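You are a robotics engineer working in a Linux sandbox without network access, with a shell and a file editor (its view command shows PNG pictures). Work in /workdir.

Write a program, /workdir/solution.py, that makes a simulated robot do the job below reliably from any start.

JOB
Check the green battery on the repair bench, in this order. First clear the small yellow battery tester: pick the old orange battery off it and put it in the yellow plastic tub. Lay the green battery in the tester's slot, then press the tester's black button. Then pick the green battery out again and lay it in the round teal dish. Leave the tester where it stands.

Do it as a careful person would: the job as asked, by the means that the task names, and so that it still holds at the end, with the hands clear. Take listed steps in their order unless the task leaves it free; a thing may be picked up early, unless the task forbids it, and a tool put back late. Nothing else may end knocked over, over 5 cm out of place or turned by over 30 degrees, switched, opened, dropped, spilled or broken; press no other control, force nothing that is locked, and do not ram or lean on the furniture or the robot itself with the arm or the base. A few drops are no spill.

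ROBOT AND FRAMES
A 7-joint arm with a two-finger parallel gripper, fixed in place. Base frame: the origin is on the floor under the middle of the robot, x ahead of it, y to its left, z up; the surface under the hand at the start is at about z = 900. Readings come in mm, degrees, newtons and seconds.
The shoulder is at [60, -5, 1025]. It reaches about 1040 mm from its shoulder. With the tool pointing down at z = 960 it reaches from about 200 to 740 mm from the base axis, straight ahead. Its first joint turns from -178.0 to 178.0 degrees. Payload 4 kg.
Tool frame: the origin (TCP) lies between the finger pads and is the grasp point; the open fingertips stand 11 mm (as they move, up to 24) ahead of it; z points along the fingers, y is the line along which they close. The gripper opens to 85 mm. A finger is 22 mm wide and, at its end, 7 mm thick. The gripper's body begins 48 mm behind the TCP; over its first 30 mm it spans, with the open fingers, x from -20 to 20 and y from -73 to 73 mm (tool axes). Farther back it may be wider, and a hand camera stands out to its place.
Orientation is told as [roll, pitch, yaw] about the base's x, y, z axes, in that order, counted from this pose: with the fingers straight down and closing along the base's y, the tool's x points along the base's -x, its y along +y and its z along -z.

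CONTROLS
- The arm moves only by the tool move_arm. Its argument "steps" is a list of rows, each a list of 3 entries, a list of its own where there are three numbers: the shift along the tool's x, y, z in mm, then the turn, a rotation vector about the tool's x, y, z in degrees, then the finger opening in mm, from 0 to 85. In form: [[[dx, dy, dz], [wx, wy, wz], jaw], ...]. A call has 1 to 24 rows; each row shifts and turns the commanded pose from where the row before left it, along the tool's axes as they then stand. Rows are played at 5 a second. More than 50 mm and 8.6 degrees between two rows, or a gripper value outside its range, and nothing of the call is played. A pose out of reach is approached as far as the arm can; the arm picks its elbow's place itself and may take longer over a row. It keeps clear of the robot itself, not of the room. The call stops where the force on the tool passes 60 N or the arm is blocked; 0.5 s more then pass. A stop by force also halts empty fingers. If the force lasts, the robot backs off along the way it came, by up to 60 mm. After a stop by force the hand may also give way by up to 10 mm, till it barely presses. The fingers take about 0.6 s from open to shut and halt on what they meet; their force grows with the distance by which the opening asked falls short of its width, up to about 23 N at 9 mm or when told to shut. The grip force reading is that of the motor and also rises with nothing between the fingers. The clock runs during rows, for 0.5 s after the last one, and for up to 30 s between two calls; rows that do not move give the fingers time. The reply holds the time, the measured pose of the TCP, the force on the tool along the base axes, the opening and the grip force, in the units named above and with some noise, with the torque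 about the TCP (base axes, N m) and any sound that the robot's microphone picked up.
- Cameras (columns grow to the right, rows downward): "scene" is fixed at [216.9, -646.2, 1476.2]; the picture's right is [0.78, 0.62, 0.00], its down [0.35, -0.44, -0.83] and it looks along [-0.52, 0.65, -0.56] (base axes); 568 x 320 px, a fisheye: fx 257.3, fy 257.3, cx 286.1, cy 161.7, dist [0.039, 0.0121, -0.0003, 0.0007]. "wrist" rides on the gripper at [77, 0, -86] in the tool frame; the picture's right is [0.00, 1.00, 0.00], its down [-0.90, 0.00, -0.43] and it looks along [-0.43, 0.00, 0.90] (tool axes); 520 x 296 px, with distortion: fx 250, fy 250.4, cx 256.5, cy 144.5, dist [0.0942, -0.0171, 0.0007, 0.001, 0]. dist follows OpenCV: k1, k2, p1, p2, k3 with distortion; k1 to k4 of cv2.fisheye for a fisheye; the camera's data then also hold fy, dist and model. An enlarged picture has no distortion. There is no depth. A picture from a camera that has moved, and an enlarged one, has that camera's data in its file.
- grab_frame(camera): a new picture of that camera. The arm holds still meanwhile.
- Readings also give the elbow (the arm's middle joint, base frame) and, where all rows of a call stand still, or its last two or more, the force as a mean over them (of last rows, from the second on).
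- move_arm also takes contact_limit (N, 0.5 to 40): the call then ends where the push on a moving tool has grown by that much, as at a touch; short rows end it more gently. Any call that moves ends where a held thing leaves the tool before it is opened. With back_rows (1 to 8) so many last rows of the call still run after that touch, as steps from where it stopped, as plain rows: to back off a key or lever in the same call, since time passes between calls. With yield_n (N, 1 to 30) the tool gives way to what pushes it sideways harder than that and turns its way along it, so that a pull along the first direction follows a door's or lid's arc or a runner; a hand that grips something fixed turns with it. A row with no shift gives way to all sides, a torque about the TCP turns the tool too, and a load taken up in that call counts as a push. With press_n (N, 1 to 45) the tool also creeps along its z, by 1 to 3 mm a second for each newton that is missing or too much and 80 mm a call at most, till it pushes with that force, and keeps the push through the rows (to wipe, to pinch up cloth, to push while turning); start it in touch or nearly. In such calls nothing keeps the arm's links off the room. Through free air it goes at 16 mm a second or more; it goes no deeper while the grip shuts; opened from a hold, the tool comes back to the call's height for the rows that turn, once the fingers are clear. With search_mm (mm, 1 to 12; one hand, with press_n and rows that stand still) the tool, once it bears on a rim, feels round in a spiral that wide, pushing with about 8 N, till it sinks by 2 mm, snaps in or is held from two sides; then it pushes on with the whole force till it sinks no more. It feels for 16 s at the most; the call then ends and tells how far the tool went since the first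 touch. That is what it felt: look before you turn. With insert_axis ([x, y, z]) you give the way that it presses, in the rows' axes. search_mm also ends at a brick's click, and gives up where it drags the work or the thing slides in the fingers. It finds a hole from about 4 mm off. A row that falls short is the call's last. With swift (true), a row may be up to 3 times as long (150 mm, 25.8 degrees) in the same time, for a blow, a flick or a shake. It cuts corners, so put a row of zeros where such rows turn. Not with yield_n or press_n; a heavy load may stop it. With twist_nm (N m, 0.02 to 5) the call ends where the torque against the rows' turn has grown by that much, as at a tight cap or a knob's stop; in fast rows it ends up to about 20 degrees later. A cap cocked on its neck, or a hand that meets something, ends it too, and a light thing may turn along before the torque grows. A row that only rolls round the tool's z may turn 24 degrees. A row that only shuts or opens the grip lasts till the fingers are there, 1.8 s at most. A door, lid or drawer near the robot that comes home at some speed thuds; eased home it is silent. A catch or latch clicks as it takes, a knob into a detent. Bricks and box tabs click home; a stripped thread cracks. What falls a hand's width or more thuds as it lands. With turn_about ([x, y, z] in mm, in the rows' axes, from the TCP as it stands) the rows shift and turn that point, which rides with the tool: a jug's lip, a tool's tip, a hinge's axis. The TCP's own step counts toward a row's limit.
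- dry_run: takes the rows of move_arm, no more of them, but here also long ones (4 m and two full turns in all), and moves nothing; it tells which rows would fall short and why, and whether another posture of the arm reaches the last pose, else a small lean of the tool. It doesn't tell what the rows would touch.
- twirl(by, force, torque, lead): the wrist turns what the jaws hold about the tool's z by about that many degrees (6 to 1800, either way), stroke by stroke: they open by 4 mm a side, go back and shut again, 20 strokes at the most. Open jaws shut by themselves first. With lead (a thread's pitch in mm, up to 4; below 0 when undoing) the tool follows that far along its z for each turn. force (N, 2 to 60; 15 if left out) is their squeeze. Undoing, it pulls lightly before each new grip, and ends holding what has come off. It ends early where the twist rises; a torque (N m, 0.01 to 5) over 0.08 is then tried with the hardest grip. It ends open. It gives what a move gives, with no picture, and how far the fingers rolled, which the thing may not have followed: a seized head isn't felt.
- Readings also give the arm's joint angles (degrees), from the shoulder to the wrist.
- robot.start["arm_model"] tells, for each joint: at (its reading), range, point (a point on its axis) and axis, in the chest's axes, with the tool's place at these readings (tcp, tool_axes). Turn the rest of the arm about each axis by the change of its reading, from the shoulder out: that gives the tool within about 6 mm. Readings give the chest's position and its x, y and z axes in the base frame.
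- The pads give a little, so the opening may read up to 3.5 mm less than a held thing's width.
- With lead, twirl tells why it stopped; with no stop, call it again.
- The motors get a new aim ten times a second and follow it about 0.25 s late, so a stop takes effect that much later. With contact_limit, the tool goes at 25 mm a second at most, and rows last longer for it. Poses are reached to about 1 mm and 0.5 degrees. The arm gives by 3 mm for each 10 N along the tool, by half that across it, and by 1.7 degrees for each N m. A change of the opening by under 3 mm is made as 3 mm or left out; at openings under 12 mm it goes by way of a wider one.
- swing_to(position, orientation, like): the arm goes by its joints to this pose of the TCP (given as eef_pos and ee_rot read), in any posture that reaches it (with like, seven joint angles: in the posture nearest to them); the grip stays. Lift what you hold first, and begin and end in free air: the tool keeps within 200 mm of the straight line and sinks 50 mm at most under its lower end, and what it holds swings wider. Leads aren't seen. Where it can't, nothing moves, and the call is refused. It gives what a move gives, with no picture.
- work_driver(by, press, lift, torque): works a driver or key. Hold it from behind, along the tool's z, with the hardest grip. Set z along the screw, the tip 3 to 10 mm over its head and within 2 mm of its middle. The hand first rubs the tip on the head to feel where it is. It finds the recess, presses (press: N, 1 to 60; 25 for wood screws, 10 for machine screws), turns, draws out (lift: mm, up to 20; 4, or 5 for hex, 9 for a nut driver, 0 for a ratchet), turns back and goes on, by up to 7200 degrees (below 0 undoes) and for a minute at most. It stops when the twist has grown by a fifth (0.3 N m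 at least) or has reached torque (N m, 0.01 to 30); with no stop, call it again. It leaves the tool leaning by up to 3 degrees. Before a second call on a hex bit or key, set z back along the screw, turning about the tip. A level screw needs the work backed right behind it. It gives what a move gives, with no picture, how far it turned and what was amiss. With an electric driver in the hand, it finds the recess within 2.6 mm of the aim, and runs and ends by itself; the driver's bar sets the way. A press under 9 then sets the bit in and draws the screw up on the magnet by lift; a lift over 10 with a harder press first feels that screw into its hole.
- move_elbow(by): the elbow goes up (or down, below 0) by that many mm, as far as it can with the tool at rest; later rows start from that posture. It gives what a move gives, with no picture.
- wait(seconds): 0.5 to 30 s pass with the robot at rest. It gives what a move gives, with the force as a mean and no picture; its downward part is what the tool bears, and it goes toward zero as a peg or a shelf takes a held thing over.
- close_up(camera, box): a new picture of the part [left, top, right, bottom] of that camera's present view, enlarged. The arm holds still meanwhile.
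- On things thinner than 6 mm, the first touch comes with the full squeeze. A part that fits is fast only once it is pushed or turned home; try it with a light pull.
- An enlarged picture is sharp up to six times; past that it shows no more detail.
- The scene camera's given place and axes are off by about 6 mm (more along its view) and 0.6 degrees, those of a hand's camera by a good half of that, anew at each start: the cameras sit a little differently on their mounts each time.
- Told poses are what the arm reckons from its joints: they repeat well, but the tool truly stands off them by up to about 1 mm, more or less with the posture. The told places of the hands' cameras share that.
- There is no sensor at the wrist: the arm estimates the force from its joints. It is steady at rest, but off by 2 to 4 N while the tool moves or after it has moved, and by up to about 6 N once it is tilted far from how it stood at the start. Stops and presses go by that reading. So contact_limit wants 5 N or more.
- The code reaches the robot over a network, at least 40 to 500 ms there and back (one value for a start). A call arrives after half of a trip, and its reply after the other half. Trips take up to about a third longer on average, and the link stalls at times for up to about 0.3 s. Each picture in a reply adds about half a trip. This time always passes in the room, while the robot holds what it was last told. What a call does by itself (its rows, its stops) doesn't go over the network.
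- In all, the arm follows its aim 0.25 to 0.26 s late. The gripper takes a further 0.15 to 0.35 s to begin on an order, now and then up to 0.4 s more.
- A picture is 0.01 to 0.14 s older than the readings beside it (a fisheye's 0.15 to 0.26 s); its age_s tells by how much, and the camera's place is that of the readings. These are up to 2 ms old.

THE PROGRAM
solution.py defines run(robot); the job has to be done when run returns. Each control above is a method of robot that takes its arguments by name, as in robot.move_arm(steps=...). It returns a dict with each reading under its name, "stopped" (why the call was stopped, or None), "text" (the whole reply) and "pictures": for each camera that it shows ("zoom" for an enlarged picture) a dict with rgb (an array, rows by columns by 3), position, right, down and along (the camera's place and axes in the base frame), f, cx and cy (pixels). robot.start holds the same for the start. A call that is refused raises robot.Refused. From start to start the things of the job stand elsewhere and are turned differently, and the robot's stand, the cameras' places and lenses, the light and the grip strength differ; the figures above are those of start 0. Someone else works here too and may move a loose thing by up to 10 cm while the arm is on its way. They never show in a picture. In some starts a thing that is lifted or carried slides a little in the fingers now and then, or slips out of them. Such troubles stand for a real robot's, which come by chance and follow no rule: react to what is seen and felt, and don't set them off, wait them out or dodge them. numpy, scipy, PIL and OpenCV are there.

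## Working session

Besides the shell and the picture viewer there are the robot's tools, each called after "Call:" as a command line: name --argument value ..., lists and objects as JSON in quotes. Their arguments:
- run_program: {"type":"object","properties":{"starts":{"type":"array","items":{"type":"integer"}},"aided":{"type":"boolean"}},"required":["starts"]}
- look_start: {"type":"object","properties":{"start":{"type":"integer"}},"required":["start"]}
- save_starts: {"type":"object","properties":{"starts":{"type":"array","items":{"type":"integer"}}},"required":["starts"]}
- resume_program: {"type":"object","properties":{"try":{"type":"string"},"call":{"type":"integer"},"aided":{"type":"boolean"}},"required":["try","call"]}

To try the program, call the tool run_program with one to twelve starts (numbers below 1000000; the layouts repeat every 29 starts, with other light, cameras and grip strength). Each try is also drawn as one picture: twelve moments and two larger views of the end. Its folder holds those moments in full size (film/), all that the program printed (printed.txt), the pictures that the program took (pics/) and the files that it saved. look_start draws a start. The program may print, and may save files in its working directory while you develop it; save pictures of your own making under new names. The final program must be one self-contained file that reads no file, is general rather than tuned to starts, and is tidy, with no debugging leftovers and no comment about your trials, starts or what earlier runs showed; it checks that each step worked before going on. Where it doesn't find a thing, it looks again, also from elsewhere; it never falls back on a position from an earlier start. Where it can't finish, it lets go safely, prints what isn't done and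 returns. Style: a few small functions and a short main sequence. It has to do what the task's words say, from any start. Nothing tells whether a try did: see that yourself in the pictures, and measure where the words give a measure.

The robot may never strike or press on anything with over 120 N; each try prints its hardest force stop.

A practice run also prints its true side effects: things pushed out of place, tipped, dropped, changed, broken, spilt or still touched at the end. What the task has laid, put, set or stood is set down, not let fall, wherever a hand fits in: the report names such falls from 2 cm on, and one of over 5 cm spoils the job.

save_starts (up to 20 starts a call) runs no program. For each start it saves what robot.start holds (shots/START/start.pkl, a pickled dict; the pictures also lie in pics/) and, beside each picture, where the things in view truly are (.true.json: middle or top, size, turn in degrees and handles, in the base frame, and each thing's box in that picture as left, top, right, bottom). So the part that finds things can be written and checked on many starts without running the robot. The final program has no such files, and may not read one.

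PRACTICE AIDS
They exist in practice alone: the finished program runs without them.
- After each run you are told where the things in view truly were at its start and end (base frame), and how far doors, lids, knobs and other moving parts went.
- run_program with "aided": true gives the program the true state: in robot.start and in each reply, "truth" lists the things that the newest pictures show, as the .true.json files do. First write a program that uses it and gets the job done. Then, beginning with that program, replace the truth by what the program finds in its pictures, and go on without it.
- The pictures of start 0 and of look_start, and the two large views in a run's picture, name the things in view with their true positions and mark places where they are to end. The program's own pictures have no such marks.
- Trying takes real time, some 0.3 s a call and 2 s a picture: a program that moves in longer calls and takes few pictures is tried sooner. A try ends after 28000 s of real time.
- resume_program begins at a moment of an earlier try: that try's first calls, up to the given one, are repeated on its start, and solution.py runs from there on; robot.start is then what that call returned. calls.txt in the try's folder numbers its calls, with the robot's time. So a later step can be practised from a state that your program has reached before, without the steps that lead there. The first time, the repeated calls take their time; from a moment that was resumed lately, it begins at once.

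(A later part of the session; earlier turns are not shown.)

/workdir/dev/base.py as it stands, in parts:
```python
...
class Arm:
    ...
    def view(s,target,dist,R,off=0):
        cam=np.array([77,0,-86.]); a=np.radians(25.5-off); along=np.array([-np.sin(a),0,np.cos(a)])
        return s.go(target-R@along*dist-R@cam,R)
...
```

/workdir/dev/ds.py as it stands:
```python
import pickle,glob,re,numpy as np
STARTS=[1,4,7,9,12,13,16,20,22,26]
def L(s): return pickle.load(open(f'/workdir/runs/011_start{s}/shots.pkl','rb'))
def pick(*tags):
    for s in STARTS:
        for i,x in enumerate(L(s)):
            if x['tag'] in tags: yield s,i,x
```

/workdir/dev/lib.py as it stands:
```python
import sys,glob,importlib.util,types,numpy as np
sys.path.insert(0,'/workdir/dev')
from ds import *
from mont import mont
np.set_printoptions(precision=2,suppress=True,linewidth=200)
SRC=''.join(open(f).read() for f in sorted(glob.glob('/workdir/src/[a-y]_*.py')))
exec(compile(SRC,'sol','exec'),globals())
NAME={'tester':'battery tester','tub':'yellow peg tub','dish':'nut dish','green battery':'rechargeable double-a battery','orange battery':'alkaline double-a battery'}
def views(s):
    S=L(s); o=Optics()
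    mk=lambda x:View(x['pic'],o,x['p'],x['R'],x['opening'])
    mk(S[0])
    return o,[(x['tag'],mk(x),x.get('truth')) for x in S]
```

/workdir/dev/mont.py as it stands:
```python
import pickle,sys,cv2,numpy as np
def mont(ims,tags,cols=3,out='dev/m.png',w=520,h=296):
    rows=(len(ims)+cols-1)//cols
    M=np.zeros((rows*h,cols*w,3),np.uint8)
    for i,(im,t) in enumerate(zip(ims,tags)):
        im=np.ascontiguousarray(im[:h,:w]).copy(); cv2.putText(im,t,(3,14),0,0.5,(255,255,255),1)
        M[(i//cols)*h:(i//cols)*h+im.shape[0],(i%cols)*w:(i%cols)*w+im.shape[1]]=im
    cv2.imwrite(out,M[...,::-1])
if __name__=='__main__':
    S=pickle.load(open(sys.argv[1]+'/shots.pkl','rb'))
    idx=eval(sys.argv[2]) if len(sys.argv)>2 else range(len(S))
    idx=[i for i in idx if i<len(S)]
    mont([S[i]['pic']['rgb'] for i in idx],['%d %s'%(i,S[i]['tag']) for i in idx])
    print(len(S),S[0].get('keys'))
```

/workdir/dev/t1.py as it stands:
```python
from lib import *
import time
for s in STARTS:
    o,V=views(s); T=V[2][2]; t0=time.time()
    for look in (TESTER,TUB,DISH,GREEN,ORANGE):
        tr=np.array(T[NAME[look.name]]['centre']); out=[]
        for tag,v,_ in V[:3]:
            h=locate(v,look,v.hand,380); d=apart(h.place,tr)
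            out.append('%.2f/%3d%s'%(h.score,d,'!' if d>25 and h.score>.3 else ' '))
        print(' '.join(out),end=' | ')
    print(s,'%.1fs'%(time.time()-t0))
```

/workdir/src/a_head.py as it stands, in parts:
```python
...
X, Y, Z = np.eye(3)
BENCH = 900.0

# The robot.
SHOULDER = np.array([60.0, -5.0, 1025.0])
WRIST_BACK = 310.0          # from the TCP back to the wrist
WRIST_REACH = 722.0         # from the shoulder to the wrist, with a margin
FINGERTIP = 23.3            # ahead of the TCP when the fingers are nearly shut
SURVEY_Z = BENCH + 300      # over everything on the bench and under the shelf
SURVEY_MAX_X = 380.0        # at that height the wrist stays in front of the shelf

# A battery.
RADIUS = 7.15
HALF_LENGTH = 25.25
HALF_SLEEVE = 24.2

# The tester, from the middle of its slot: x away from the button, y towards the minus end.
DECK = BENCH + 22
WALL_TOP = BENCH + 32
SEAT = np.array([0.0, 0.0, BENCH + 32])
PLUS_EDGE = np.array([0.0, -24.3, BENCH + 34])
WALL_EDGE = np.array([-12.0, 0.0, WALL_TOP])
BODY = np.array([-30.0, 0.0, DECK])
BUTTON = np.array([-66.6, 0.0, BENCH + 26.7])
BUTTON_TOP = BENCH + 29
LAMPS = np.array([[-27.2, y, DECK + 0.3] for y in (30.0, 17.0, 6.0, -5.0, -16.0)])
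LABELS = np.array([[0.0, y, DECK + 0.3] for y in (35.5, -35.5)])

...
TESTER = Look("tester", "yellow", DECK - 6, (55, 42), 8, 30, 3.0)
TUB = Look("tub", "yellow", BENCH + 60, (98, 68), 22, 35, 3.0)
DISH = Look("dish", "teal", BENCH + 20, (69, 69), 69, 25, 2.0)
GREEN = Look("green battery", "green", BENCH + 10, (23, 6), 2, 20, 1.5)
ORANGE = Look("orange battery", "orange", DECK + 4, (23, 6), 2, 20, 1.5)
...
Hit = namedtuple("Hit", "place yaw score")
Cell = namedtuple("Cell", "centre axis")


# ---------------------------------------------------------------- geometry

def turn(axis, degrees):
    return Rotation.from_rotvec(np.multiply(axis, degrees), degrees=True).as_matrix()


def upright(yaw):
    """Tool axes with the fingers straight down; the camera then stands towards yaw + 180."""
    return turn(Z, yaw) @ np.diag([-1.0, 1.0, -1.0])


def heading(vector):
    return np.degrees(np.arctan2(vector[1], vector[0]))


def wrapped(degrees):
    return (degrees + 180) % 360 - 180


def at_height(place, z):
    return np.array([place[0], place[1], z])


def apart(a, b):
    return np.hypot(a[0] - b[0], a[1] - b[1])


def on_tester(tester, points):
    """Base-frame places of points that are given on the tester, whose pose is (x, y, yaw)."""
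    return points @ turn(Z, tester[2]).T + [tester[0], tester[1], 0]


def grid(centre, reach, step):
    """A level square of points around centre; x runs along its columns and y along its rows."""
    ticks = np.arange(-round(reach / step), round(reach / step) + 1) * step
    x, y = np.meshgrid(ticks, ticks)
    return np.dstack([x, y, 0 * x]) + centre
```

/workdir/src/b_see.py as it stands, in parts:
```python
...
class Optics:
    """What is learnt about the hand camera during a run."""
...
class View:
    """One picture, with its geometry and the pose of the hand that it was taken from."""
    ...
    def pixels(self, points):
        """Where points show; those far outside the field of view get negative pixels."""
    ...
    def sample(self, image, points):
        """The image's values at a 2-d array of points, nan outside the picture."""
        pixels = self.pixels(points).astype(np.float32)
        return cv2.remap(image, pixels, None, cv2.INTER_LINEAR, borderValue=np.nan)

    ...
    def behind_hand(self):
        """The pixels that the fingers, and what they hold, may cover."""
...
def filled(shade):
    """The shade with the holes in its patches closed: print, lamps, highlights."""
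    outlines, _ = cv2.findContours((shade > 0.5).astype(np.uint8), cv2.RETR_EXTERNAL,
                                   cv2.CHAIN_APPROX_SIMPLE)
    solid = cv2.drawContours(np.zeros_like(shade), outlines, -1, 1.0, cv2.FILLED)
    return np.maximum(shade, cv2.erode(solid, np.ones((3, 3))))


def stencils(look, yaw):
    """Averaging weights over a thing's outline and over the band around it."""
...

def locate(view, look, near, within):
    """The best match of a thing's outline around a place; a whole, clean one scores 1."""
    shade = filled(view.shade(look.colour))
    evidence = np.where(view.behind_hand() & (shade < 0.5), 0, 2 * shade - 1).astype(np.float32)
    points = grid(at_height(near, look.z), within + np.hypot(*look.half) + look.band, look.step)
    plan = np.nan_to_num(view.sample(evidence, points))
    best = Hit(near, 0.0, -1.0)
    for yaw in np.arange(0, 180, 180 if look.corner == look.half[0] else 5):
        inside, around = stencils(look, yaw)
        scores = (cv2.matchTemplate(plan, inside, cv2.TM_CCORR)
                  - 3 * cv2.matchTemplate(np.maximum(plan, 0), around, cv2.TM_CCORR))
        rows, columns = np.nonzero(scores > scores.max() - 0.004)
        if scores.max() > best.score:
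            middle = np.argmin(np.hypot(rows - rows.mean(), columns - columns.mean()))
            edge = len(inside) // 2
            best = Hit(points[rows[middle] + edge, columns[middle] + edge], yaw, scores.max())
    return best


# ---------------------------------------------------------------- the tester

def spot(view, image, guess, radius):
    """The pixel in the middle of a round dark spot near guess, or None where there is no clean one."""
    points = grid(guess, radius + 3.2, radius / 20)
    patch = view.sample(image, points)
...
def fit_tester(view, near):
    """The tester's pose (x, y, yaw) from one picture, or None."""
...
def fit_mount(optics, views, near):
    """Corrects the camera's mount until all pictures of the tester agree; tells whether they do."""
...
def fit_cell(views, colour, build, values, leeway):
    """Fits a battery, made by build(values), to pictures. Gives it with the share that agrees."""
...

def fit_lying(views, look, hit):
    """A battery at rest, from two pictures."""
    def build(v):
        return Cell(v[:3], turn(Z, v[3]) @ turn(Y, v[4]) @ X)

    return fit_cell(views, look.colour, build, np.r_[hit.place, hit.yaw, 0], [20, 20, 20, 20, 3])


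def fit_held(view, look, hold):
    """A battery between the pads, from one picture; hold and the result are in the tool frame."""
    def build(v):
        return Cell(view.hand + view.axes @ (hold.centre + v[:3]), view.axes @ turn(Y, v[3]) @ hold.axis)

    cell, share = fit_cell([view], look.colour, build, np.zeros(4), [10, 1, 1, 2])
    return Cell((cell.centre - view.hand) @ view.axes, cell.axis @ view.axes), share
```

```bash
cd /workdir; sed -i 's/DECK + 0.3\]/DECK + 1.6]/; s/BENCH + 26.7/BENCH + 28.0/' src/a_head.py; cat >> src/b_see.py <<'E'

def nub_edges(view, cell):
    """How sharp the edges are in the middle of the end that faces the camera: the plus end has a nub."""
    outward = cell.axis * np.sign((view.told - cell.centre) @ cell.axis)
    side = np.cross(Z, outward) / np.linalg.norm(np.cross(Z, outward))
    across, up = np.meshgrid(np.arange(-2.4, 2.5, 0.3), np.arange(-4.8, 3.7, 0.4))
    points = cell.centre + 24.6 * outward + across[..., None] * side + up[..., None] * np.cross(outward, side)
    face = view.sample(cv2.GaussianBlur(view.rgb.mean(axis=2), (0, 0), 0.8), points)
    face = cv2.blur(face, (5, 1))
    bend = np.abs(face[:-6] - 2 * face[3:-3] + face[6:])
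    return np.percentile(bend, 80) / np.median(face), face

E
cd dev; cat > t5.py <<'E'
from lib import *
ims=[];tg=[]
for s in STARTS:
    o,V=views(s); c=np.array(V[3][2]['battery tester']['centre']); fit_mount(o,[v for t,v,_ in V if t=='tester'],c)
    G=V[2][2][NAME['green battery']]
    Z2=[(t,v) for t,v,_ in V if t[:3] in('end','sid')]
    h=locate(Z2[0][1],GREEN,np.array(G['centre']),60); cell,sh=fit_lying([Z2[0][1],Z2[1][1]],GREEN,h)
    print(s,cell.centre-G['centre'],end=' '); k=[t for t,v,_ in V if t[:4]=='held'][0][-1]
    for t,v,_ in V:
        cc=cell
        if t[:4] in('grip','held'):
            hold,sh=fit_held(v,GREEN,Cell(np.array([0,0,18.6]),X)); cc=Cell(v.hand+v.axes@hold.centre,v.axes@hold.axis)
            if t=='grip': print(hold.centre-(cell.centre-v.hand)@v.axes,'%.1f'%np.degrees(hold.axis[2]),end=' '); t+=k
        elif t[:3]!='end': continue
        e,f=nub_edges(v,cc); print(t,'%.3f'%e,end=' ')
        ims.append(np.dstack([cv2.resize(np.nan_to_num(f).astype(np.uint8),(120,160))]*3)); tg.append('%s %.3f'%(t,e))
    print()
mont(ims,tg,13,out='m.png',w=122,h=162)
E
python3 t5.py
```

```text
1 [-1.57  0.57  1.07] end2 0.353 end0 0.033 [-0.61  0.49 -0.23] 5.9 grip2 0.595 held2 0.214 
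4 [-1.2   0.92 -0.74] end0 nan end2 nan [ 0.68  0.14 -0.91] -0.6 grip2 nan held2 nan 
7 [ 0.79  2.18 -0.26] end0 0.060 end2 0.192 [0.51 0.62 0.02] -0.8 grip0 0.058 held0 0.038 
9 [ 1.18  0.06 -0.46] end2 0.386 [ 1.19 -5.54 -0.48] -1.6 grip2 0.347 held2 0.243 
12 [-0.15  0.61 -0.36] end2 0.208 end0 0.026 [ 0.56  0.86 -0.57] -0.4 grip0 0.034 held0 0.024 
13 [-0.21  1.25 -0.3 ] end0 0.042 end2 0.251 [0.36 1.06 0.07] -0.6 grip0 0.018 held0 0.031 
16 [-1.76 -0.61  0.  ] end2 nan end0 0.055 [ 0.48  0.32 -0.33] -0.6 grip0 0.049 held0 0.052 
20 [ 0.13  1.87 -0.2 ] end0 0.040 end2 0.176 [ 0.52 -0.73 -0.12] -0.3 grip2 0.305 held2 0.189 
22 [-0.18 -0.14 -0.58] end0 0.031 end2 0.250 [ 0.85  1.26 -0.46] -0.3 grip2 0.375 held2 0.140 
26 [ 0.84 -1.31  0.35] end2 0.338 end0 0.024 [0.36 0.65 0.62] -0.8 grip0 0.024 held0 0.027 
```

View /workdir/dev/m.png

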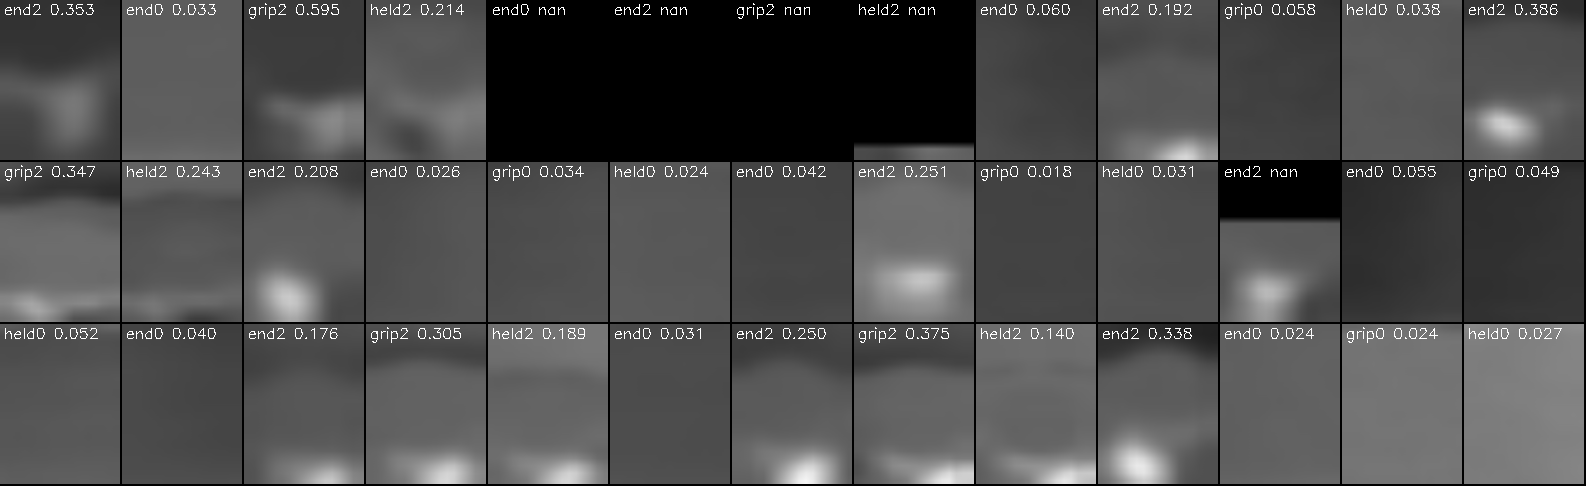

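```bash
cd /workdir; ls runs/011_start1/pics | wc -l; grep -n "click\|heard" -m3 runs/00*/printed.txt | cut -c1-250 | head -3
python3 - <<'E'
s=open('src/b_see.py').read()
a=s.index('def locate'); b=s.index('# ---------------------------------------------------------------- the tester')
s=s[:a]+'''def locate(view, look, near, within):
    """The best match of a thing's outline around a place; a whole, clean one scores 1."""
    shade = filled(view.shade(look.colour))
    _, labels, sizes, _ = cv2.connectedComponentsWithStats((shade > 0.5).astype(np.uint8))
    largest = 16 * np.prod(look.half) * (view.focal[0] / (view.told[2] - look.z)) ** 2
    shade[sizes[labels, cv2.CC_STAT_AREA] > largest] = 0
    evidence = np.where(view.behind_hand() & (shade < 0.5), 0, 2 * shade - 1).astype(np.float32)
    points = grid(at_height(near, look.z), within + np.hypot(*look.half) + look.band, look.step)
    plan = view.sample(evidence, points)
    spill = np.nan_to_num(3 * plan.clip(0), nan=0.3)
    best = Hit(near, 0.0, -1.0)
    for yaw in np.arange(0, 180, 180 if look.corner == look.half[0] else 5):
        inside, around = stencils(look, yaw)
        scores = (cv2.matchTemplate(np.nan_to_num(plan), inside, cv2.TM_CCORR)
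                  - cv2.matchTemplate(spill, around, cv2.TM_CCORR))
        if scores.max() > best.score:
            rows, columns = np.nonzero(scores > scores.max() - 0.004)
            middle = np.argmin(np.hypot(rows - rows.mean(), columns - columns.mean()))
            edge = len(inside) // 2
            best = Hit(points[rows[middle] + edge, columns[middle] + edge], yaw, scores.max())
    return best


'''+s[b:]
a=s.index('def fit_lying'); b=s.index('def fit_held')
s=s[:a]+'''def fit_lying(views, look, hits):
    """A battery at rest, from two pictures and where it was located in each."""
    def build(v):
        return Cell(v[:3], turn(Z, v[3]) @ turn(Y, v[4]) @ X)

    def gaps(centre):
        seen = [(view.pixels(centre) - view.pixels(hit.place)) / view.focal for view, hit in zip(views, hits)]
        return np.concatenate(seen) * 100

    centre = least_squares(gaps, hits[-1].place, bounds=(hits[-1].place - 40, hits[-1].place + 40)).x
    return fit_cell(views, look.colour, build, np.r_[centre, hits[-1].yaw, 0], [20, 20, 20, 20, 2])


'''+s[b:]
s=s.replace('np.arange(-4.8, 3.7, 0.4)','np.arange(-4.4, 4.3, 0.4)').replace('np.median(face), face','np.median(face)')
open('src/b_see.py','w').write(s)
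s=open('src/a_head.py').read()
a=s.index('# The robot.'); b=s.index('# A battery.')
s=s[:a]+'''# The robot.
SHOULDER = np.array([60.0, -5.0, 1025.0])
WRIST_BACK = 310.0          # from the TCP back to the wrist
WRIST_REACH = 728.0         # from the shoulder to the wrist
FINGERTIP = 23.3            # ahead of the TCP when the fingers are nearly shut
GRIP_DEPTH = 18.4           # of a held battery's middle, ahead of the TCP
JAW_OPEN = 24.0
EASY_YAW = -90.0            # the hand's turn wherever the work asks for no other

# Heights of the TCP.
SURVEY_Z = BENCH + 300      # over everything on the bench
HOVER_Z = BENCH + 100       # over the tub's rim
CARRY_Z = BENCH + 72        # over the tester and the dish

# Places from which the bench is searched. That high up, the hand keeps in front of the shelf.
STATIONS = [np.array([x, y, SURVEY_Z]) for x, y in
            ((330, 300), (330, 520), (330, -40), (330, 140), (260, 640), (380, 420), (300, -200))]

'''+s[b:]
s=s.replace('''Cell = namedtuple("Cell", "centre axis")
''','''Cell = namedtuple("Cell", "centre axis")


class Setback(Exception):
    """Something did not work; the step starts over with a fresh look."""


def require(condition, trouble):
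    if not condition:
        raise Setback(trouble)
''')
s=s.replace('''def grid(''','''def from_tester(tester, point):
    return (point - [tester[0], tester[1], 0]) @ turn(Z, tester[2])


def swung(place, axes, pivot, rotation):
    """A tool pose after a rotation about a pivot."""
    return pivot + rotation @ (place - pivot), rotation @ axes


def wrist_angle(place, yaw):
    """The last joint's angle with the upright tool at this place and yaw."""
    return wrapped(180 - heading(place - SHOULDER) + yaw)


def grid(''')
open('src/a_head.py','w').write(s)
E
cat > src/c_arm.py <<'E'

# ---------------------------------------------------------------- the arm

class Arm:
    """The robot's controls in base-frame terms, and what has been seen so far in this run."""

    def __init__(self, robot):
        self.robot = robot
        self.optics = Optics()
        self.places = {}        # where each thing was last seen
        self.tester = None      # its pose (x, y, yaw)
        self.holding = None     # the look of the battery in the fingers
        self.jaw = 85.0
        self.read(robot.start)
        self.adopt_pose()
        first = View(robot.start["pictures"]["wrist"], Optics(), self.place, self.axes, self.opening)
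        self.first_view = first

    def read(self, reply):
        self.place = np.array(reply["eef_pos"], float)
        self.axes = Rotation.from_euler("xyz", reply["ee_rot"], degrees=True).as_matrix() @ upright(0)
        self.opening = reply["opening"]
        self.joints = reply["joint angles"]
        self.clicked = "click" in reply["text"]

    def adopt_pose(self):
        """Counts the next rows from the measured pose."""
        self.aim, self.aim_axes = self.place, self.axes

    def follow(self, poses, step=45.0, rest=1, **options):
        """Moves through poses, each (place, axes), in rows of at most step. True if a touch ended it."""
        rows = []
        for place, axes in poses:
            shift = place - self.aim
            spin = Rotation.from_matrix(self.aim_axes.T @ axes).as_rotvec(degrees=True)
            count = int(max(np.linalg.norm(shift) / step, np.linalg.norm(spin) / 8)) + 1
            for _ in range(count):
                rows.append([(shift @ self.aim_axes / count).tolist(), (spin / count).tolist(), self.jaw])
                self.aim_axes = self.aim_axes @ turn(spin, 1 / count)
            self.aim = place
        rows += [[[0, 0, 0], [0, 0, 0], self.jaw]] * rest
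        for first in range(0, len(rows), 24):
            reply = self.robot.move_arm(steps=rows[first:first + 24], **options)
            self.read(reply)
            if reply["stopped"] or "out of reach" in reply["text"]:
                self.adopt_pose()
            if self.holding and (self.opening < 9 or "left the tool" in (reply["stopped"] or "")):
                name, self.holding = self.holding.name, None
                self.places[name] = self.place
                raise Setback(f"the {name} slipped out of the fingers")
            if reply["stopped"]:
                require("contact_limit" in options, f"the arm was stopped: {reply['stopped']}")
                return True
        return False

    def shift(self, by, step=45.0):
        self.follow([(self.aim + by, self.aim_axes)], step)

    def fingers(self, opening):
        self.jaw = float(opening)
        self.follow([], rest=3)

    def touch_down(self, z, force=7.0):
        """Sinks straight down to z, or until the hand really bears on something. True if it does."""
        for _ in range(4):
            before = self.place[2]
            if not self.follow([(at_height(self.aim, z), self.aim_axes)], 1.5, contact_limit=force):
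                return False
            if before - self.place[2] < 1.0:
                break
        return True

    def in_reach(self, place, axes, pivot):
        """The pose, leant back about pivot as far as it takes to reach it and keep off the shelf."""
        limit = np.inf if self.tester is None else self.tester[0] + 15
        back = turn(Z, heading(pivot - SHOULDER)) @ -Y
        for lean in range(35):
            leant = swung(place, axes, pivot, turn(back, lean))
            wrist = leant[0] - WRIST_BACK * leant[1][:, 2]
            if np.linalg.norm(wrist - SHOULDER) < WRIST_REACH and wrist[0] < limit:
                break
        return leant

    def travel(self, place, yaw, pivot=None):
        """Goes through free air: up first, and turning the way that the wrist has room for."""
        self.adopt_pose()
        start, start_yaw = self.place, heading(self.axes[:, 1]) - 90
        wrist = self.joints[6] + wrapped(wrist_angle(start, start_yaw) - self.joints[6])
        sweep = wrist_angle(place, yaw) - wrist + heading(place - SHOULDER) - heading(start - SHOULDER)
        route = []
        if start[2] < min(place[2], HOVER_Z) - 3:
            start = at_height(start, min(place[2], HOVER_Z))
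            route.append(self.in_reach(start, self.axes, start))
        legs = int(abs(sweep) / 64) + 1
        for share in np.arange(1, legs) / legs:
            between = start + share * (place - start)
            route.append(self.in_reach(between, upright(start_yaw + share * sweep), between))
        self.follow(route + [self.in_reach(place, upright(yaw), place if pivot is None else pivot)])

    def settle(self, place, axes):
        """Goes to a pose nearby and takes out what is left of the error."""
        for _ in range(3):
            self.adopt_pose()
            self.follow([(place, axes)], 15.0)
            if np.linalg.norm(self.place - place) < 0.5:
                break
        require(np.linalg.norm(self.place - place) < 2.5, "the arm can't get to the place")
        self.aim, self.aim_axes = place, axes

    def unwind(self):
        """Swings to the first station, into the posture with the elbow up."""
        place = STATIONS[0]
        posture = [heading(place - SHOULDER), 10, 0, 80, 0, 90, wrist_angle(place, EASY_YAW)]
        self.read(self.robot.swing_to(position=place.tolist(), orientation=[0, 0, EASY_YAW],
                                      like=[float(angle) for angle in posture]))
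        self.adopt_pose()

    def view(self, centre=None, half=None):
        """A picture from the hand camera: all of it, or enlarged to half mm around a place."""
        if centre is None:
            picture = self.robot.grab_frame(camera="wrist")["pictures"]["wrist"]
        else:
            first = self.first_view
            point = first.hand + first.axes @ ((centre - self.place) @ self.axes) - self.optics.mount[:3] @ first.told_axes.T
            size = np.array(first.rgb.shape[1::-1])
            reach = np.minimum(half * first.focal[1] / np.linalg.norm(point - first.told) / size[1], 0.5) * size
            middle = np.clip(first.pixels(point), reach, size - reach)
            box = np.r_[middle - reach, middle + reach].round().astype(int).tolist()
            picture = self.robot.close_up(camera="wrist", box=box)["pictures"]["zoom"]
        return View(picture, self.optics, self.place, self.axes, self.opening)

    def hover(self, target, yaw, z=HOVER_Z, side=0.0):
        """Goes to where the camera has a clear view of target."""
        self.travel(at_height(target, z) + upright(yaw) @ [-15, side, 0], yaw, target)

E
cat > src/d_job.py <<'E'

# ---------------------------------------------------------------- finding things

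def overlook(arm, place):
    """A picture from high up, with place in the clear part of it."""
    if max(abs(arm.joints[2]), abs(arm.joints[4])) > 40:
        arm.travel(STATIONS[0], EASY_YAW)
        arm.unwind()
    arm.travel(np.array([np.clip(place[0], 260, 380), place[1] + 20, SURVEY_Z]), EASY_YAW)
    return arm.view()


def note_things(arm, view):
    """Remembers roughly where the things not yet seen stand, to know where to look first."""
    for look in (TESTER, TUB, DISH, GREEN, ORANGE):
        if look.name not in arm.places:
            hit = locate(view, look, view.hand, 330)
            if hit.score > 0.6:
                arm.places[look.name] = hit.place


def find(arm, look):
    """Searches from high up, first where the thing was last seen, until it shows whole."""
    last = arm.places.get(look.name)
    places = STATIONS if last is None else [last] + sorted(STATIONS, key=lambda place: apart(place, last))
    for place in places:
        for _ in range(2):
            view = overlook(arm, place)
            note_things(arm, view)
            hit = locate(view, look, place, 330)
            if hit.score > 0.65 and apart(hit.place, place) < 110:
                arm.places[look.name] = hit.place
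                return hit
            if hit.score < 0.25:
                break
            place = hit.place
    raise Setback(f"the {look.name} is nowhere to be seen")


def grip_yaw(place, yaw):
    """Of the hand's two turns along a battery, the one that the wrist does more easily."""
    return min((yaw, yaw + 180), key=lambda option: abs(wrist_angle(place, option)))


def measure(arm, look, hit):
    """Measures a lying battery from two close pictures, and stays over it. Gives it and the last one."""
    for _ in range(3):
        yaw = grip_yaw(hit.place, hit.yaw)
        inward = np.sign((STATIONS[0] - hit.place) @ upright(yaw)[:, 1]) or 1.0
        arm.hover(hit.place, yaw, side=55 * inward)
        aside = arm.view()
        first = locate(aside, look, hit.place, 120)
        require(first.score > 0.3, f"the {look.name} is no longer where it was")
        arm.places[look.name] = first.place
        arm.hover(first.place, grip_yaw(first.place, first.yaw))
        above = arm.view(first.place, 48)
        hit = locate(above, look, first.place, 45)
        if hit.score > 0.3:
            cell, share = fit_lying([aside, above], look, [first, hit])
            if share > 0.75 and BENCH + 4 < cell.centre[2] < BENCH + 50:
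                return cell, above
        else:
            hit = first
    raise Setback(f"the {look.name} can't be made out from close by")


def sight_tester(arm):
    """Updates the tester's pose from where the hand is."""
    pose = fit_tester(arm.view(on_tester(arm.tester, BODY), 62), on_tester(arm.tester, BODY))
    if pose is None:
        pose = fit_tester(arm.view(), on_tester(arm.tester, BODY))
    if pose is not None:
        arm.tester = pose
    return pose is not None


def visit_tester(arm, yaw=EASY_YAW, z=HOVER_Z, spot=BODY):
    """Goes over a spot of the tester, with yaw counted from the tester's, and measures its pose anew."""
    arm.hover(on_tester(arm.tester, spot), arm.tester[2] + yaw, z)
    if sight_tester(arm):
        return
    arm.tester = np.r_[(find(arm, TESTER).place - turn(Z, arm.tester[2]) @ BODY)[:2], arm.tester[2]]
    for other in (EASY_YAW, -180, -270):
        arm.hover(on_tester(arm.tester, BODY), other)
        if sight_tester(arm):
            return arm.hover(on_tester(arm.tester, spot), arm.tester[2] + yaw, z)
    raise Setback("the tester's lamps and button can't be made out")


def in_slot(tester, cell, highest):
    x, y, z = from_tester(tester, cell.centre)
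    return abs(x) < 4 and abs(y) < 8 and z < highest and abs(cell.axis @ turn(Z, tester[2]) @ Y) > 0.95


# ---------------------------------------------------------------- handling a battery

def shut_on(arm, look):
    arm.fingers(0)
    require(11 < arm.opening < 16.5, f"the fingers did not close on the {look.name}")


def pick(arm, look, cell):
    """Grips a battery that lies free. Gives its pose in the tool frame."""
    centre = at_height(cell.centre, max(cell.centre[2], BENCH + RADIUS))
    from_button = centre - on_tester(arm.tester, BUTTON)
    grip = centre + cell.axis * np.sign(from_button @ cell.axis) * (5 if np.linalg.norm(from_button) < 40 else 0)
    place, axes = arm.in_reach(grip + GRIP_DEPTH * Z, upright(grip_yaw(grip, heading(cell.axis))), grip)
    arm.jaw = JAW_OPEN
    arm.settle(*arm.in_reach(place + 22 * Z, axes, grip))
    arm.follow([(place + 16 * Z, axes)])
    arm.touch_down(place[2])
    require(arm.place[2] < place[2] + 4.5, f"the fingers don't get down beside the {look.name}")
    shut_on(arm, look)
    arm.holding = look
    return Cell((centre - arm.place) @ arm.axes * [1, 0, 1], cell.axis @ arm.axes)


def pry_out(arm, look):
    """Works a battery out of the slot. Gives its pose in the tool frame.

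    The spring holds it harder than the tester weighs. So the fingers stand on the slot's walls and
    tip over one wall's edge, which raises the battery while it keeps the tester down.
    """
    frame = turn(Z, arm.tester[2])
    standing = on_tester(arm.tester, at_height(SEAT, WALL_TOP + FINGERTIP))
    axes = upright(arm.tester[2] + EASY_YAW)
    for stroke, angle in enumerate(PRY_STROKES):
        arm.jaw = 20.0
        arm.settle(standing + 13 * Z, axes)
        arm.touch_down(standing[2] - 6)
        require(abs(arm.place[2] - standing[2]) < 3.5, "the fingers don't stand on the slot's walls")
        arm.shift(-3.5 * Z)
        shut_on(arm, look)
        pivot = at_height(on_tester(arm.tester, WALL_EDGE), arm.aim[2] - FINGERTIP)
        arm.follow([swung(arm.aim, arm.aim_axes, pivot, turn(frame @ -Y, tipped))
                    for tipped in np.linspace(0, angle, 13)[1:]])
        if stroke < len(PRY_STROKES) - 1:
            arm.fingers(19)
            arm.shift(4 * Z - 12 * arm.aim_axes[:, 2])
    require(arm.opening > 11, f"the fingers slid off the {look.name}")
    arm.holding = look
    arm.shift(20 * Z, 1.5)
    return Cell(np.array([0, 0, GRIP_DEPTH]), X)


def take(arm, look, cell):
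    """Takes a battery from wherever it lies. Gives its pose in the tool frame."""
    if in_slot(arm.tester, cell, WALL_TOP + 7):
        visit_tester(arm)
        return pry_out(arm, look)
    return pick(arm, look, cell)


def see_held(arm, look, hold):
    """Measures how the battery now sits in the fingers. Gives that and how nub-like its near end is."""
    view = arm.view(arm.place + arm.axes @ (hold.centre + 7 * X), 33)
    hold, share = fit_held(view, look, hold)
    require(share > 0.55, f"the {look.name} sits askew in the fingers")
    return hold, nub_edges(view, Cell(view.hand + view.axes @ hold.centre, view.axes @ hold.axis))


def set_down(arm):
    """Lowers the battery until it bears on what is under it, lets go and rises."""
    height = arm.place[2]
    arm.touch_down(BENCH + FINGERTIP - 3)
    let_go(arm)
    arm.travel(at_height(arm.place, max(height, HOVER_Z)), heading(arm.axes[:, 1]) - 90)


def let_go(arm):
    arm.holding = None
    arm.fingers(JAW_OPEN)


def carry_over(arm, vessel, z):
    """Brings the hand over the middle of the tub or dish, wherever that stands by now."""
    for _ in range(5):
        place = arm.places[vessel.name]
        arm.travel(at_height(place, z), EASY_YAW)
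        hit = locate(arm.view(), vessel, place, 130)
        if hit.score < 0.2:
            find(arm, vessel)
        elif hit.score > 0.45 and apart(hit.place, place) < 12:
            return
        else:
            arm.places[vessel.name] = hit.place
    raise Setback(f"the {vessel.name} doesn't show under the hand")


def slot_pose(tester, hold, tilt, offset):
    """The tool pose with the battery's nub at the plus contact, offset on the tester, and tilted."""
    frame = turn(Z, tester[2])
    axes = upright(tester[2] + 90 * np.sign(hold.axis[0]))
    axes = turn(frame @ X, tilt + np.degrees(np.arcsin((axes @ hold.axis)[2]))) @ axes
    nub = hold.centre + HALF_LENGTH * hold.axis + 2.7 * Z
    return on_tester(tester, PLUS_EDGE + offset) - axes @ nub, axes


def insert(arm, hold):
    """Sets the plus end against its contact, then lowers the minus end down the spring."""
    arm.settle(*slot_pose(arm.tester, hold, 14, 3 * Y + 12 * Z))
    arm.follow([slot_pose(arm.tester, hold, 14, 3 * Y)], 2.0)
    arm.follow([slot_pose(arm.tester, hold, tilt, 0 * Y) for tilt in (14, 9, 4, 0)], 1.0)
    arm.shift(-3 * Z)
    arm.holding = None
    arm.fingers(20)
    arm.shift(20 * Z)


def push_home(arm):
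    """Pushes the battery down to the slot's floor with the shut fingers."""
    seated = on_tester(arm.tester, SEAT + (RADIUS + FINGERTIP) * Z)
    arm.jaw = 0.0
    arm.settle(seated + 16 * Z, upright(heading(arm.axes[:, 1]) - 90))
    for force in (8, 16, 28):
        arm.touch_down(seated[2] - force / 1.5, force)
        if arm.place[2] < seated[2] + 1:
            break
    arm.shift(16 * Z)
    arm.jaw = JAW_OPEN


# ---------------------------------------------------------------- the steps of the job

def get_ready(arm):
    """Finds the tester, and from pictures of it corrects where the camera sits on the hand."""
    arm.unwind()
    arm.fingers(JAW_OPEN)
    body = find(arm, TESTER).place
    views = []
    for yaw, z in ((-90, HOVER_Z + 65), (-90, HOVER_Z), (-270, HOVER_Z), (-180, HOVER_Z)):
        arm.hover(body, yaw, z)
        views.append(arm.view(body, 68))
    require(fit_mount(arm.optics, views, body), "the pictures of the tester don't agree")
    arm.tester = fit_tester(views[-1], body)
    require(arm.tester is not None, "the tester's lamps and button can't be made out")
    return True


def lies_in(arm, look, vessel):
    """Looks at the tub or dish. Tells whether the battery lies in it."""
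    hit = find(arm, vessel)
    cell = locate(arm.view(), look._replace(z=BENCH + 13), hit.place, 100)
    offset = np.abs((cell.place - hit.place) @ turn(Z, hit.yaw))[:2]
    return cell.score > 0.3 and np.linalg.norm(offset / vessel.half) < (0.8 if vessel is DISH else 1.1)


def put_in(arm, look, vessel, z):
    """Done if the battery lies in the tub or dish; else it is fetched and laid there."""
    if lies_in(arm, look, vessel):
        return True
    take(arm, look, measure(arm, look, find(arm, look))[0])
    carry_over(arm, vessel, z)
    arm.places[look.name] = arm.place
    set_down(arm)
    return False


def clear_tester(arm):
    return put_in(arm, ORANGE, TUB, HOVER_Z - 3)


def load_tester(arm):
    """Fetches the green battery and lays it in the slot, plus to plus. Tells whether it is seated."""
    cell, view = measure(arm, GREEN, find(arm, GREEN))
    hold = take(arm, GREEN, cell)
    arm.shift(15 * Z)
    hold, edges = see_held(arm, GREEN, hold)
    nub_near = np.sqrt(edges * nub_edges(view, cell)) > 0.09
    visit_tester(arm, 90 if nub_near else -90, CARRY_Z, SEAT)
    hold, _ = see_held(arm, GREEN, hold)
    insert(arm, Cell(hold.centre, hold.axis * np.sign(hold.axis[0]) * (1 if nub_near else -1)))
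    arm.places[GREEN.name] = on_tester(arm.tester, SEAT)
    push_home(arm)
    return is_seated(arm)


def is_seated(arm):
    cell, _ = measure(arm, GREEN._replace(z=SEAT[2] + 3), Hit(on_tester(arm.tester, SEAT), arm.tester[2] + 90, 1))
    visit_tester(arm)
    return in_slot(arm.tester, cell, SEAT[2] + 1.8)


def press_button(arm):
    """Presses the button with the shut fingers, no harder than it takes. Tells whether it went down."""
    visit_tester(arm)
    top = on_tester(arm.tester, at_height(BUTTON, BUTTON_TOP + FINGERTIP))
    arm.jaw = 0.0
    arm.settle(top + 10 * Z, upright(arm.tester[2] + EASY_YAW))
    for force in (10, 20, 32, 40):
        arm.touch_down(top[2] - 3 - force / 1.5, force)
        pressed = arm.clicked or arm.place[2] < top[2] - 2.5
        if pressed:
            break
    arm.follow([], rest=5)
    arm.shift(15 * Z)
    arm.jaw = JAW_OPEN
    return pressed


def unload_tester(arm):
    return put_in(arm, GREEN, DISH, CARRY_Z)


def recover(arm):
    """Sets down whatever is in the fingers and gets the hand clear."""
    try:
        if arm.holding:
            arm.places[arm.holding.name] = arm.place
            set_down(arm)
        arm.fingers(JAW_OPEN)
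        arm.travel(at_height(arm.place, max(arm.place[2], HOVER_Z)), heading(arm.axes[:, 1]) - 90)
    except (Setback, arm.robot.Refused) as trouble:
        print(f"While backing off, {trouble}.")


def accomplish(arm, step):
    """Repeats a step until it finds its own work done."""
    for _ in range(ATTEMPTS):
        try:
            if step(arm):
                return True
        except (Setback, arm.robot.Refused) as trouble:
            print(f"Looking again: {trouble}.")
            recover(arm)
    return False


def run(robot):
    arm = Arm(robot)
    steps = [(get_ready, "find the tester"),
             (clear_tester, "put the orange battery in the tub"),
             (load_tester, "lay the green battery in the slot"),
             (press_button, "press the button"),
             (unload_tester, "lay the green battery in the dish")]
    for index, (step, _) in enumerate(steps):
        if not accomplish(arm, step):
            print("Not done: " + "; ".join(name for _, name in steps[index:]) + ".")
            return
    print("Done.")
E
python3 - <<'E'
s=open('/workdir/src/a_head.py').read()
s=s.replace('BENCH = 900.0\n','BENCH = 900.0\nATTEMPTS = 7\n').replace('''LABELS =''','''PRY_STROKES = (25, 14, 28)
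LABELS =''')
open('/workdir/src/a_head.py','w').write(s)
E
cat > src/z_dev.py <<'E'


# ---- development hooks (never part of the final program)
import pickle, traceback
np.set_printoptions(precision=2, suppress=True, linewidth=220)
_LOG = open('log.txt', 'w'); _TRUTH = {}; _VIEWS = []; _DEPTH = [0]
def _log(*a): print(*a, file=_LOG, flush=True)
def _short(x):
    if isinstance(x, Look): return x.name
    if isinstance(x, Arm) or isinstance(x, Optics): return ''
    if isinstance(x, View): return 'v%d' % getattr(x, 'n', -1)
    if isinstance(x, (tuple, list)): return '(' + ' '.join(_short(i) for i in x) + ')'
    if isinstance(x, (float, np.floating)): return '%.3g' % x if abs(x) < 10 else '%.1f' % x
    return str(x)
def _truth():
    out = []
    for k, n in (('G', 'rechargeable double-a battery'), ('O', 'alkaline double-a battery'), ('T', 'battery tester')):
        if n in _TRUTH: t = _TRUTH[n]; out.append('%s%s y%d t%s' % (k, [int(c) for c in t['centre']], t['yaw'], t['tilt']))
    return ' '.join(out).replace(', ', ',')
def _wrap(name):
    f = globals()[name]
    def g(*a, **k):
        if name in _HEAD: _log('>', name)
        r = f(*a, **k)
        _log('=', name, _short([x for x in a if isinstance(x, (Look, View))]), '->', _short(r), '|', _truth() if name in _TR else '')
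        return r
    globals()[name] = g
_HEAD = ('get_ready', 'clear_tester', 'load_tester', 'press_button', 'unload_tester', 'pry_out', 'insert', 'push_home', 'set_down', 'recover', 'pick', 'carry_over')
_TR = ('fit_lying', 'fit_tester', 'fit_held')
for _n in _HEAD + _TR + ('locate', 'fit_mount', 'nub_edges', 'lies_in'): _wrap(_n)
_view = Arm.view
def _v(self, *a):
    v = _view(self, *a); v.n = len(_VIEWS)
    _VIEWS.append(dict(pic=self.robot.pic, p=v.hand, R=v.axes, opening=v.opening, mount=self.optics.mount.copy(), wood=self.optics.wood, truth=dict(self.robot.now), tag='v%d' % v.n))
    return v
Arm.view = _v
class _Spy:
    def __init__(s, r): s.r = r; s.start = r.start; s.Refused = r.Refused; s.n = 0; s.now = {}
    def __getattr__(s, name):
        def call(**k):
            rep = getattr(s.r, name)(**k); s.n += 1
            s.now = {t['name']: t for t in rep.get('truth') or []}; _TRUTH.update(s.now)
            if rep.get('pictures'): s.pic = list(rep['pictures'].values())[0]
            if 'eef_pos' in rep:
                extra = [l[:70] for l in rep['text'].split('\n') if 'reach' in l or 'heard' in l]
                _log('  #%d' % s.n, name[:4], len(k.get('steps', [])), k.get('contact_limit', ''), rep['eef_pos'], rep['ee_rot'], 'F', rep['contact_force'], 'o', rep['opening'], 'J', [int(j) for j in rep['joint angles']], 't%.0f' % rep['time_s'], (rep['stopped'] or '')[:60], *extra)
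            return rep
        return call
_run = run
def run(robot):
    global print
    import builtins
    try: _run(_Spy(robot))
    except Exception: traceback.print_exc(); _log(traceback.format_exc())
    finally: pickle.dump(_VIEWS, open('shots.pkl', 'wb'))
_req = require
def require(c, t):
    if not c: _log('!!', t)
    _req(c, t)
E
cat > dev/build.sh <<'E'
cd /workdir; if [ "$1" = final ]; then cat src/[a-y]_*.py > solution.py; else cat src/[a-z]_*.py > solution.py; fi; python3 -m py_compile solution.py && wc -l solution.py
E
bash dev/build.sh; cd dev; python3 t1.py
```

```text
42
runs/005_start10/printed.txt:36:go [431.3 210.2 944. ] -> [430.9, 209.8, 949.7] [0.1, 0.2, 180.0] F [1.7, 0.4, 1.5] open 0.0 22.2 J [ 38  21  12  99  -5  60 -24] stop stopped in row 16: the force on the tool changed by as much as was asked; the comma
runs/005_start10/printed.txt:49:heard: click
941 solution.py
0.98/  6  0.70/  3  0.88/  9  | 0.31/102! 0.76/  7  0.02/594  | 0.63/  1  0.55/  5  0.99/  3  | 0.00/455  0.00/487  0.98/  7  | 0.99/  5  0.99/  7  1.00/  8  | 1 2.3s
0.97/ 10  0.34/491! 0.18/  4  | 0.44/111! 0.88/  8  0.01/411  | 0.00/504  0.00/571  0.76/  6  | 0.95/  8  0.97/  7  0.95/  5  | 0.92/  5  0.62/  5  0.77/  4  | 4 2.3s
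0.96/  3  0.25/  4  0.18/  2  | 0.36/108! 0.51/  5  0.03/419  | 0.00/503  0.00/580  0.92/  3  | 0.98/  0  0.99/  4  0.99/  4  | 0.90/  3  0.77/  8  0.91/  5  | 7 2.4s
1.00/  7  0.29/  9  0.18/  8  | 0.36/108! 0.78/  6  0.12/582  | 0.00/436  0.00/531  0.88/  5  | 0.00/578  0.52/774! 0.99/  1  | 0.95/  9  0.85/  0  0.85/  6  | 9 2.1s
0.94/  2  0.27/ 11  0.21/  1  | 0.68/ 51! 0.91/  1  0.01/514  | 0.00/517  0.00/580  0.78/  4  | 0.91/  1  0.92/  2  0.94/  2  | 0.88/  3  0.77/  0  0.90/  1  | 12 2.1s
0.93/  0  0.62/  6  0.80/  2  | 0.39/107! 0.72/  0  0.00/569  | 0.00/494  0.33/822! 0.76/  2  | 0.96/  2  0.98/  4  0.98/  1  | 0.86/  2  0.72/  3  0.97/  2  | 13 2.0s
0.97/  9  0.70/  1  0.87/  4  | 0.62/ 52! 0.86/  6  0.03/322  | 0.00/590  0.27/842  0.96/  5  | 0.98/  8  0.99/  7  0.97/  5  | 0.94/  6  0.99/ 11  0.97/  5  | 16 2.0s
0.96/  4  0.26/  8  0.19/  3  | 0.40/110! 0.95/  3  0.00/599  | 0.00/512  0.00/572  0.75/  0  | 0.98/  0  0.98/  4  0.97/  3  | 0.87/  1  0.86/  3  0.91/  4  | 20 2.0s
0.99/  4  0.73/  5  0.91/  3  | 0.37/108! 0.78/  3  0.01/464  | 0.00/502  0.35/840! 0.94/  2  | 0.99/  1  0.99/  7  0.98/  2  | 0.92/  4  0.90/  5  0.98/  2  | 22 2.1s
0.93/  4  0.23/  8  0.17/  2  | 0.67/ 51! 0.89/  1  0.00/571  | 0.00/613  0.00/669  0.94/  5  | 0.98/  3  0.97/  4  0.97/  5  | 0.95/  1  0.65/  5  0.86/  2  | 26 2.2s
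```

```bash
cd /workdir; wc -l src/*; grep -c "^def " solution.py; grep "^def " solution.py | sort | uniq -d
```

```text
  128 src/a_head.py
  279 src/b_see.py
  135 src/c_arm.py
  340 src/d_job.py
   59 src/z_dev.py
  941 total
64
def run(robot):
```

Call:
run_program --starts '[10]' --aided true

```text
start 10: the program ran to its end; ended at 310 s after 219 calls; force stops 0; side effects: none; picture: runs/012_start10/film.png
truly, at the start (base frame, mm): alkaline double-a battery middle [457.0, 235.0, 930.0], turned 0.0 degrees; yellow peg tub middle [327.0, -144.0, 930.0], turned -1.0 degrees; rechargeable double-a battery middle [339.0, 245.0, 907.0], turned -176.0 degrees; battery tester slot top [500.0, 210.0, 925.0], turned -90.0 degrees; battery tester button middle [434.0, 210.0, 926.0], slid to -0.0 (shut 0.0, open 3.0); nut dish middle [380.0, 442.0, 910.0], turned -130.0 degrees; cell phone middle [330.0, 30.0, 904.0], turned 10.0 degrees; lantern crank middle [500.0, -242.0, 1084.0], turned to 0.0 degrees (shut 0.0, open 360.0); wind-up lantern middle [500.0, -200.0, 980.0], turned -90.0 degrees; lantern switch middle [434.0, -200.0, 926.0], turned to -0.0 degrees (shut 0.0, open 40.0); phone charging pad middle [550.0, 0.0, 906.0], turned -90.0 degrees; battery tester middle [470.0, 210.0, 917.0], turned -90.0 degrees; evening sunday lid middle [666.0, -30.0, 1344.0], turned to -0.0 degrees (shut 0.0, open 100.0); evening monday lid middle [666.0, -60.0, 1344.0], turned to -0.0 degrees (shut 0.0, open 100.0); evening tuesday lid middle [666.0, -90.0, 1344.0], turned to -0.0 degrees (shut 0.0, open 100.0); battery tester spring contact middle [500.0, 236.0, 932.0], slid to -0.0 (shut 0.0, open 3.0)
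truly, at the end (base frame, mm): alkaline double-a battery middle [325.0, -149.0, 911.0], turned 90.0 degrees; yellow peg tub middle [327.0, -144.0, 930.0], turned -1.0 degrees; rechargeable double-a battery middle [339.0, 245.0, 907.0], turned -176.0 degrees; battery tester slot top [500.0, 210.0, 925.0], turned -90.0 degrees; battery tester button middle [434.0, 210.0, 926.0], slid to -0.0 (shut 0.0, open 3.0); nut dish middle [380.0, 442.0, 910.0], turned -130.0 degrees
truly, parts that move: battery tester button slides from 0 (shut) to 3 (open) mm: -0 at the start, -0 to -0 on the way, -0 at the end; lantern crank turns from 0 (shut) to 360 (open) degrees: 0 at the start, 0 to 0 on the way, 0 at the end; lantern switch turns from 0 (shut) to 40 (open) degrees: -0 at the start, -0 to -0 on the way, -0 at the end; evening sunday lid turns from 0 (shut) to 100 (open) degrees: -0 at the start, -0 to -0 on the way, -0 at the end; evening monday lid turns from 0 (shut) to 100 (open) degrees: -0 at the start, -0 to -0 on the way, -0 at the end; evening tuesday lid turns from 0 (shut) to 100 (open) degrees: -0 at the start, -0 to -0 on the way, -0 at the end; battery tester spring contact slides from 0 (shut) to 3 (open) mm: -0 at the start, -0 to -0 on the way, -0 at the end; battery charger front spring contact slides from 0 (shut) to 3 (open) mm: -0 at the start, -0 to -0 on the way, -0 at the end
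Looking again: the orange battery is nowhere to be seen.
Looking again: the orange battery is nowhere to be seen.
Looking again: the orange battery is nowhere to be seen.
Looking again: the orange battery is nowhere to be seen.
Looking again: the orange battery is nowhere to be seen.
Looking again: the orange battery is nowhere to be seen.
Not done: put the orange battery in the tub; lay the green battery in the slot; press the button; lay the green battery in the dish.
```

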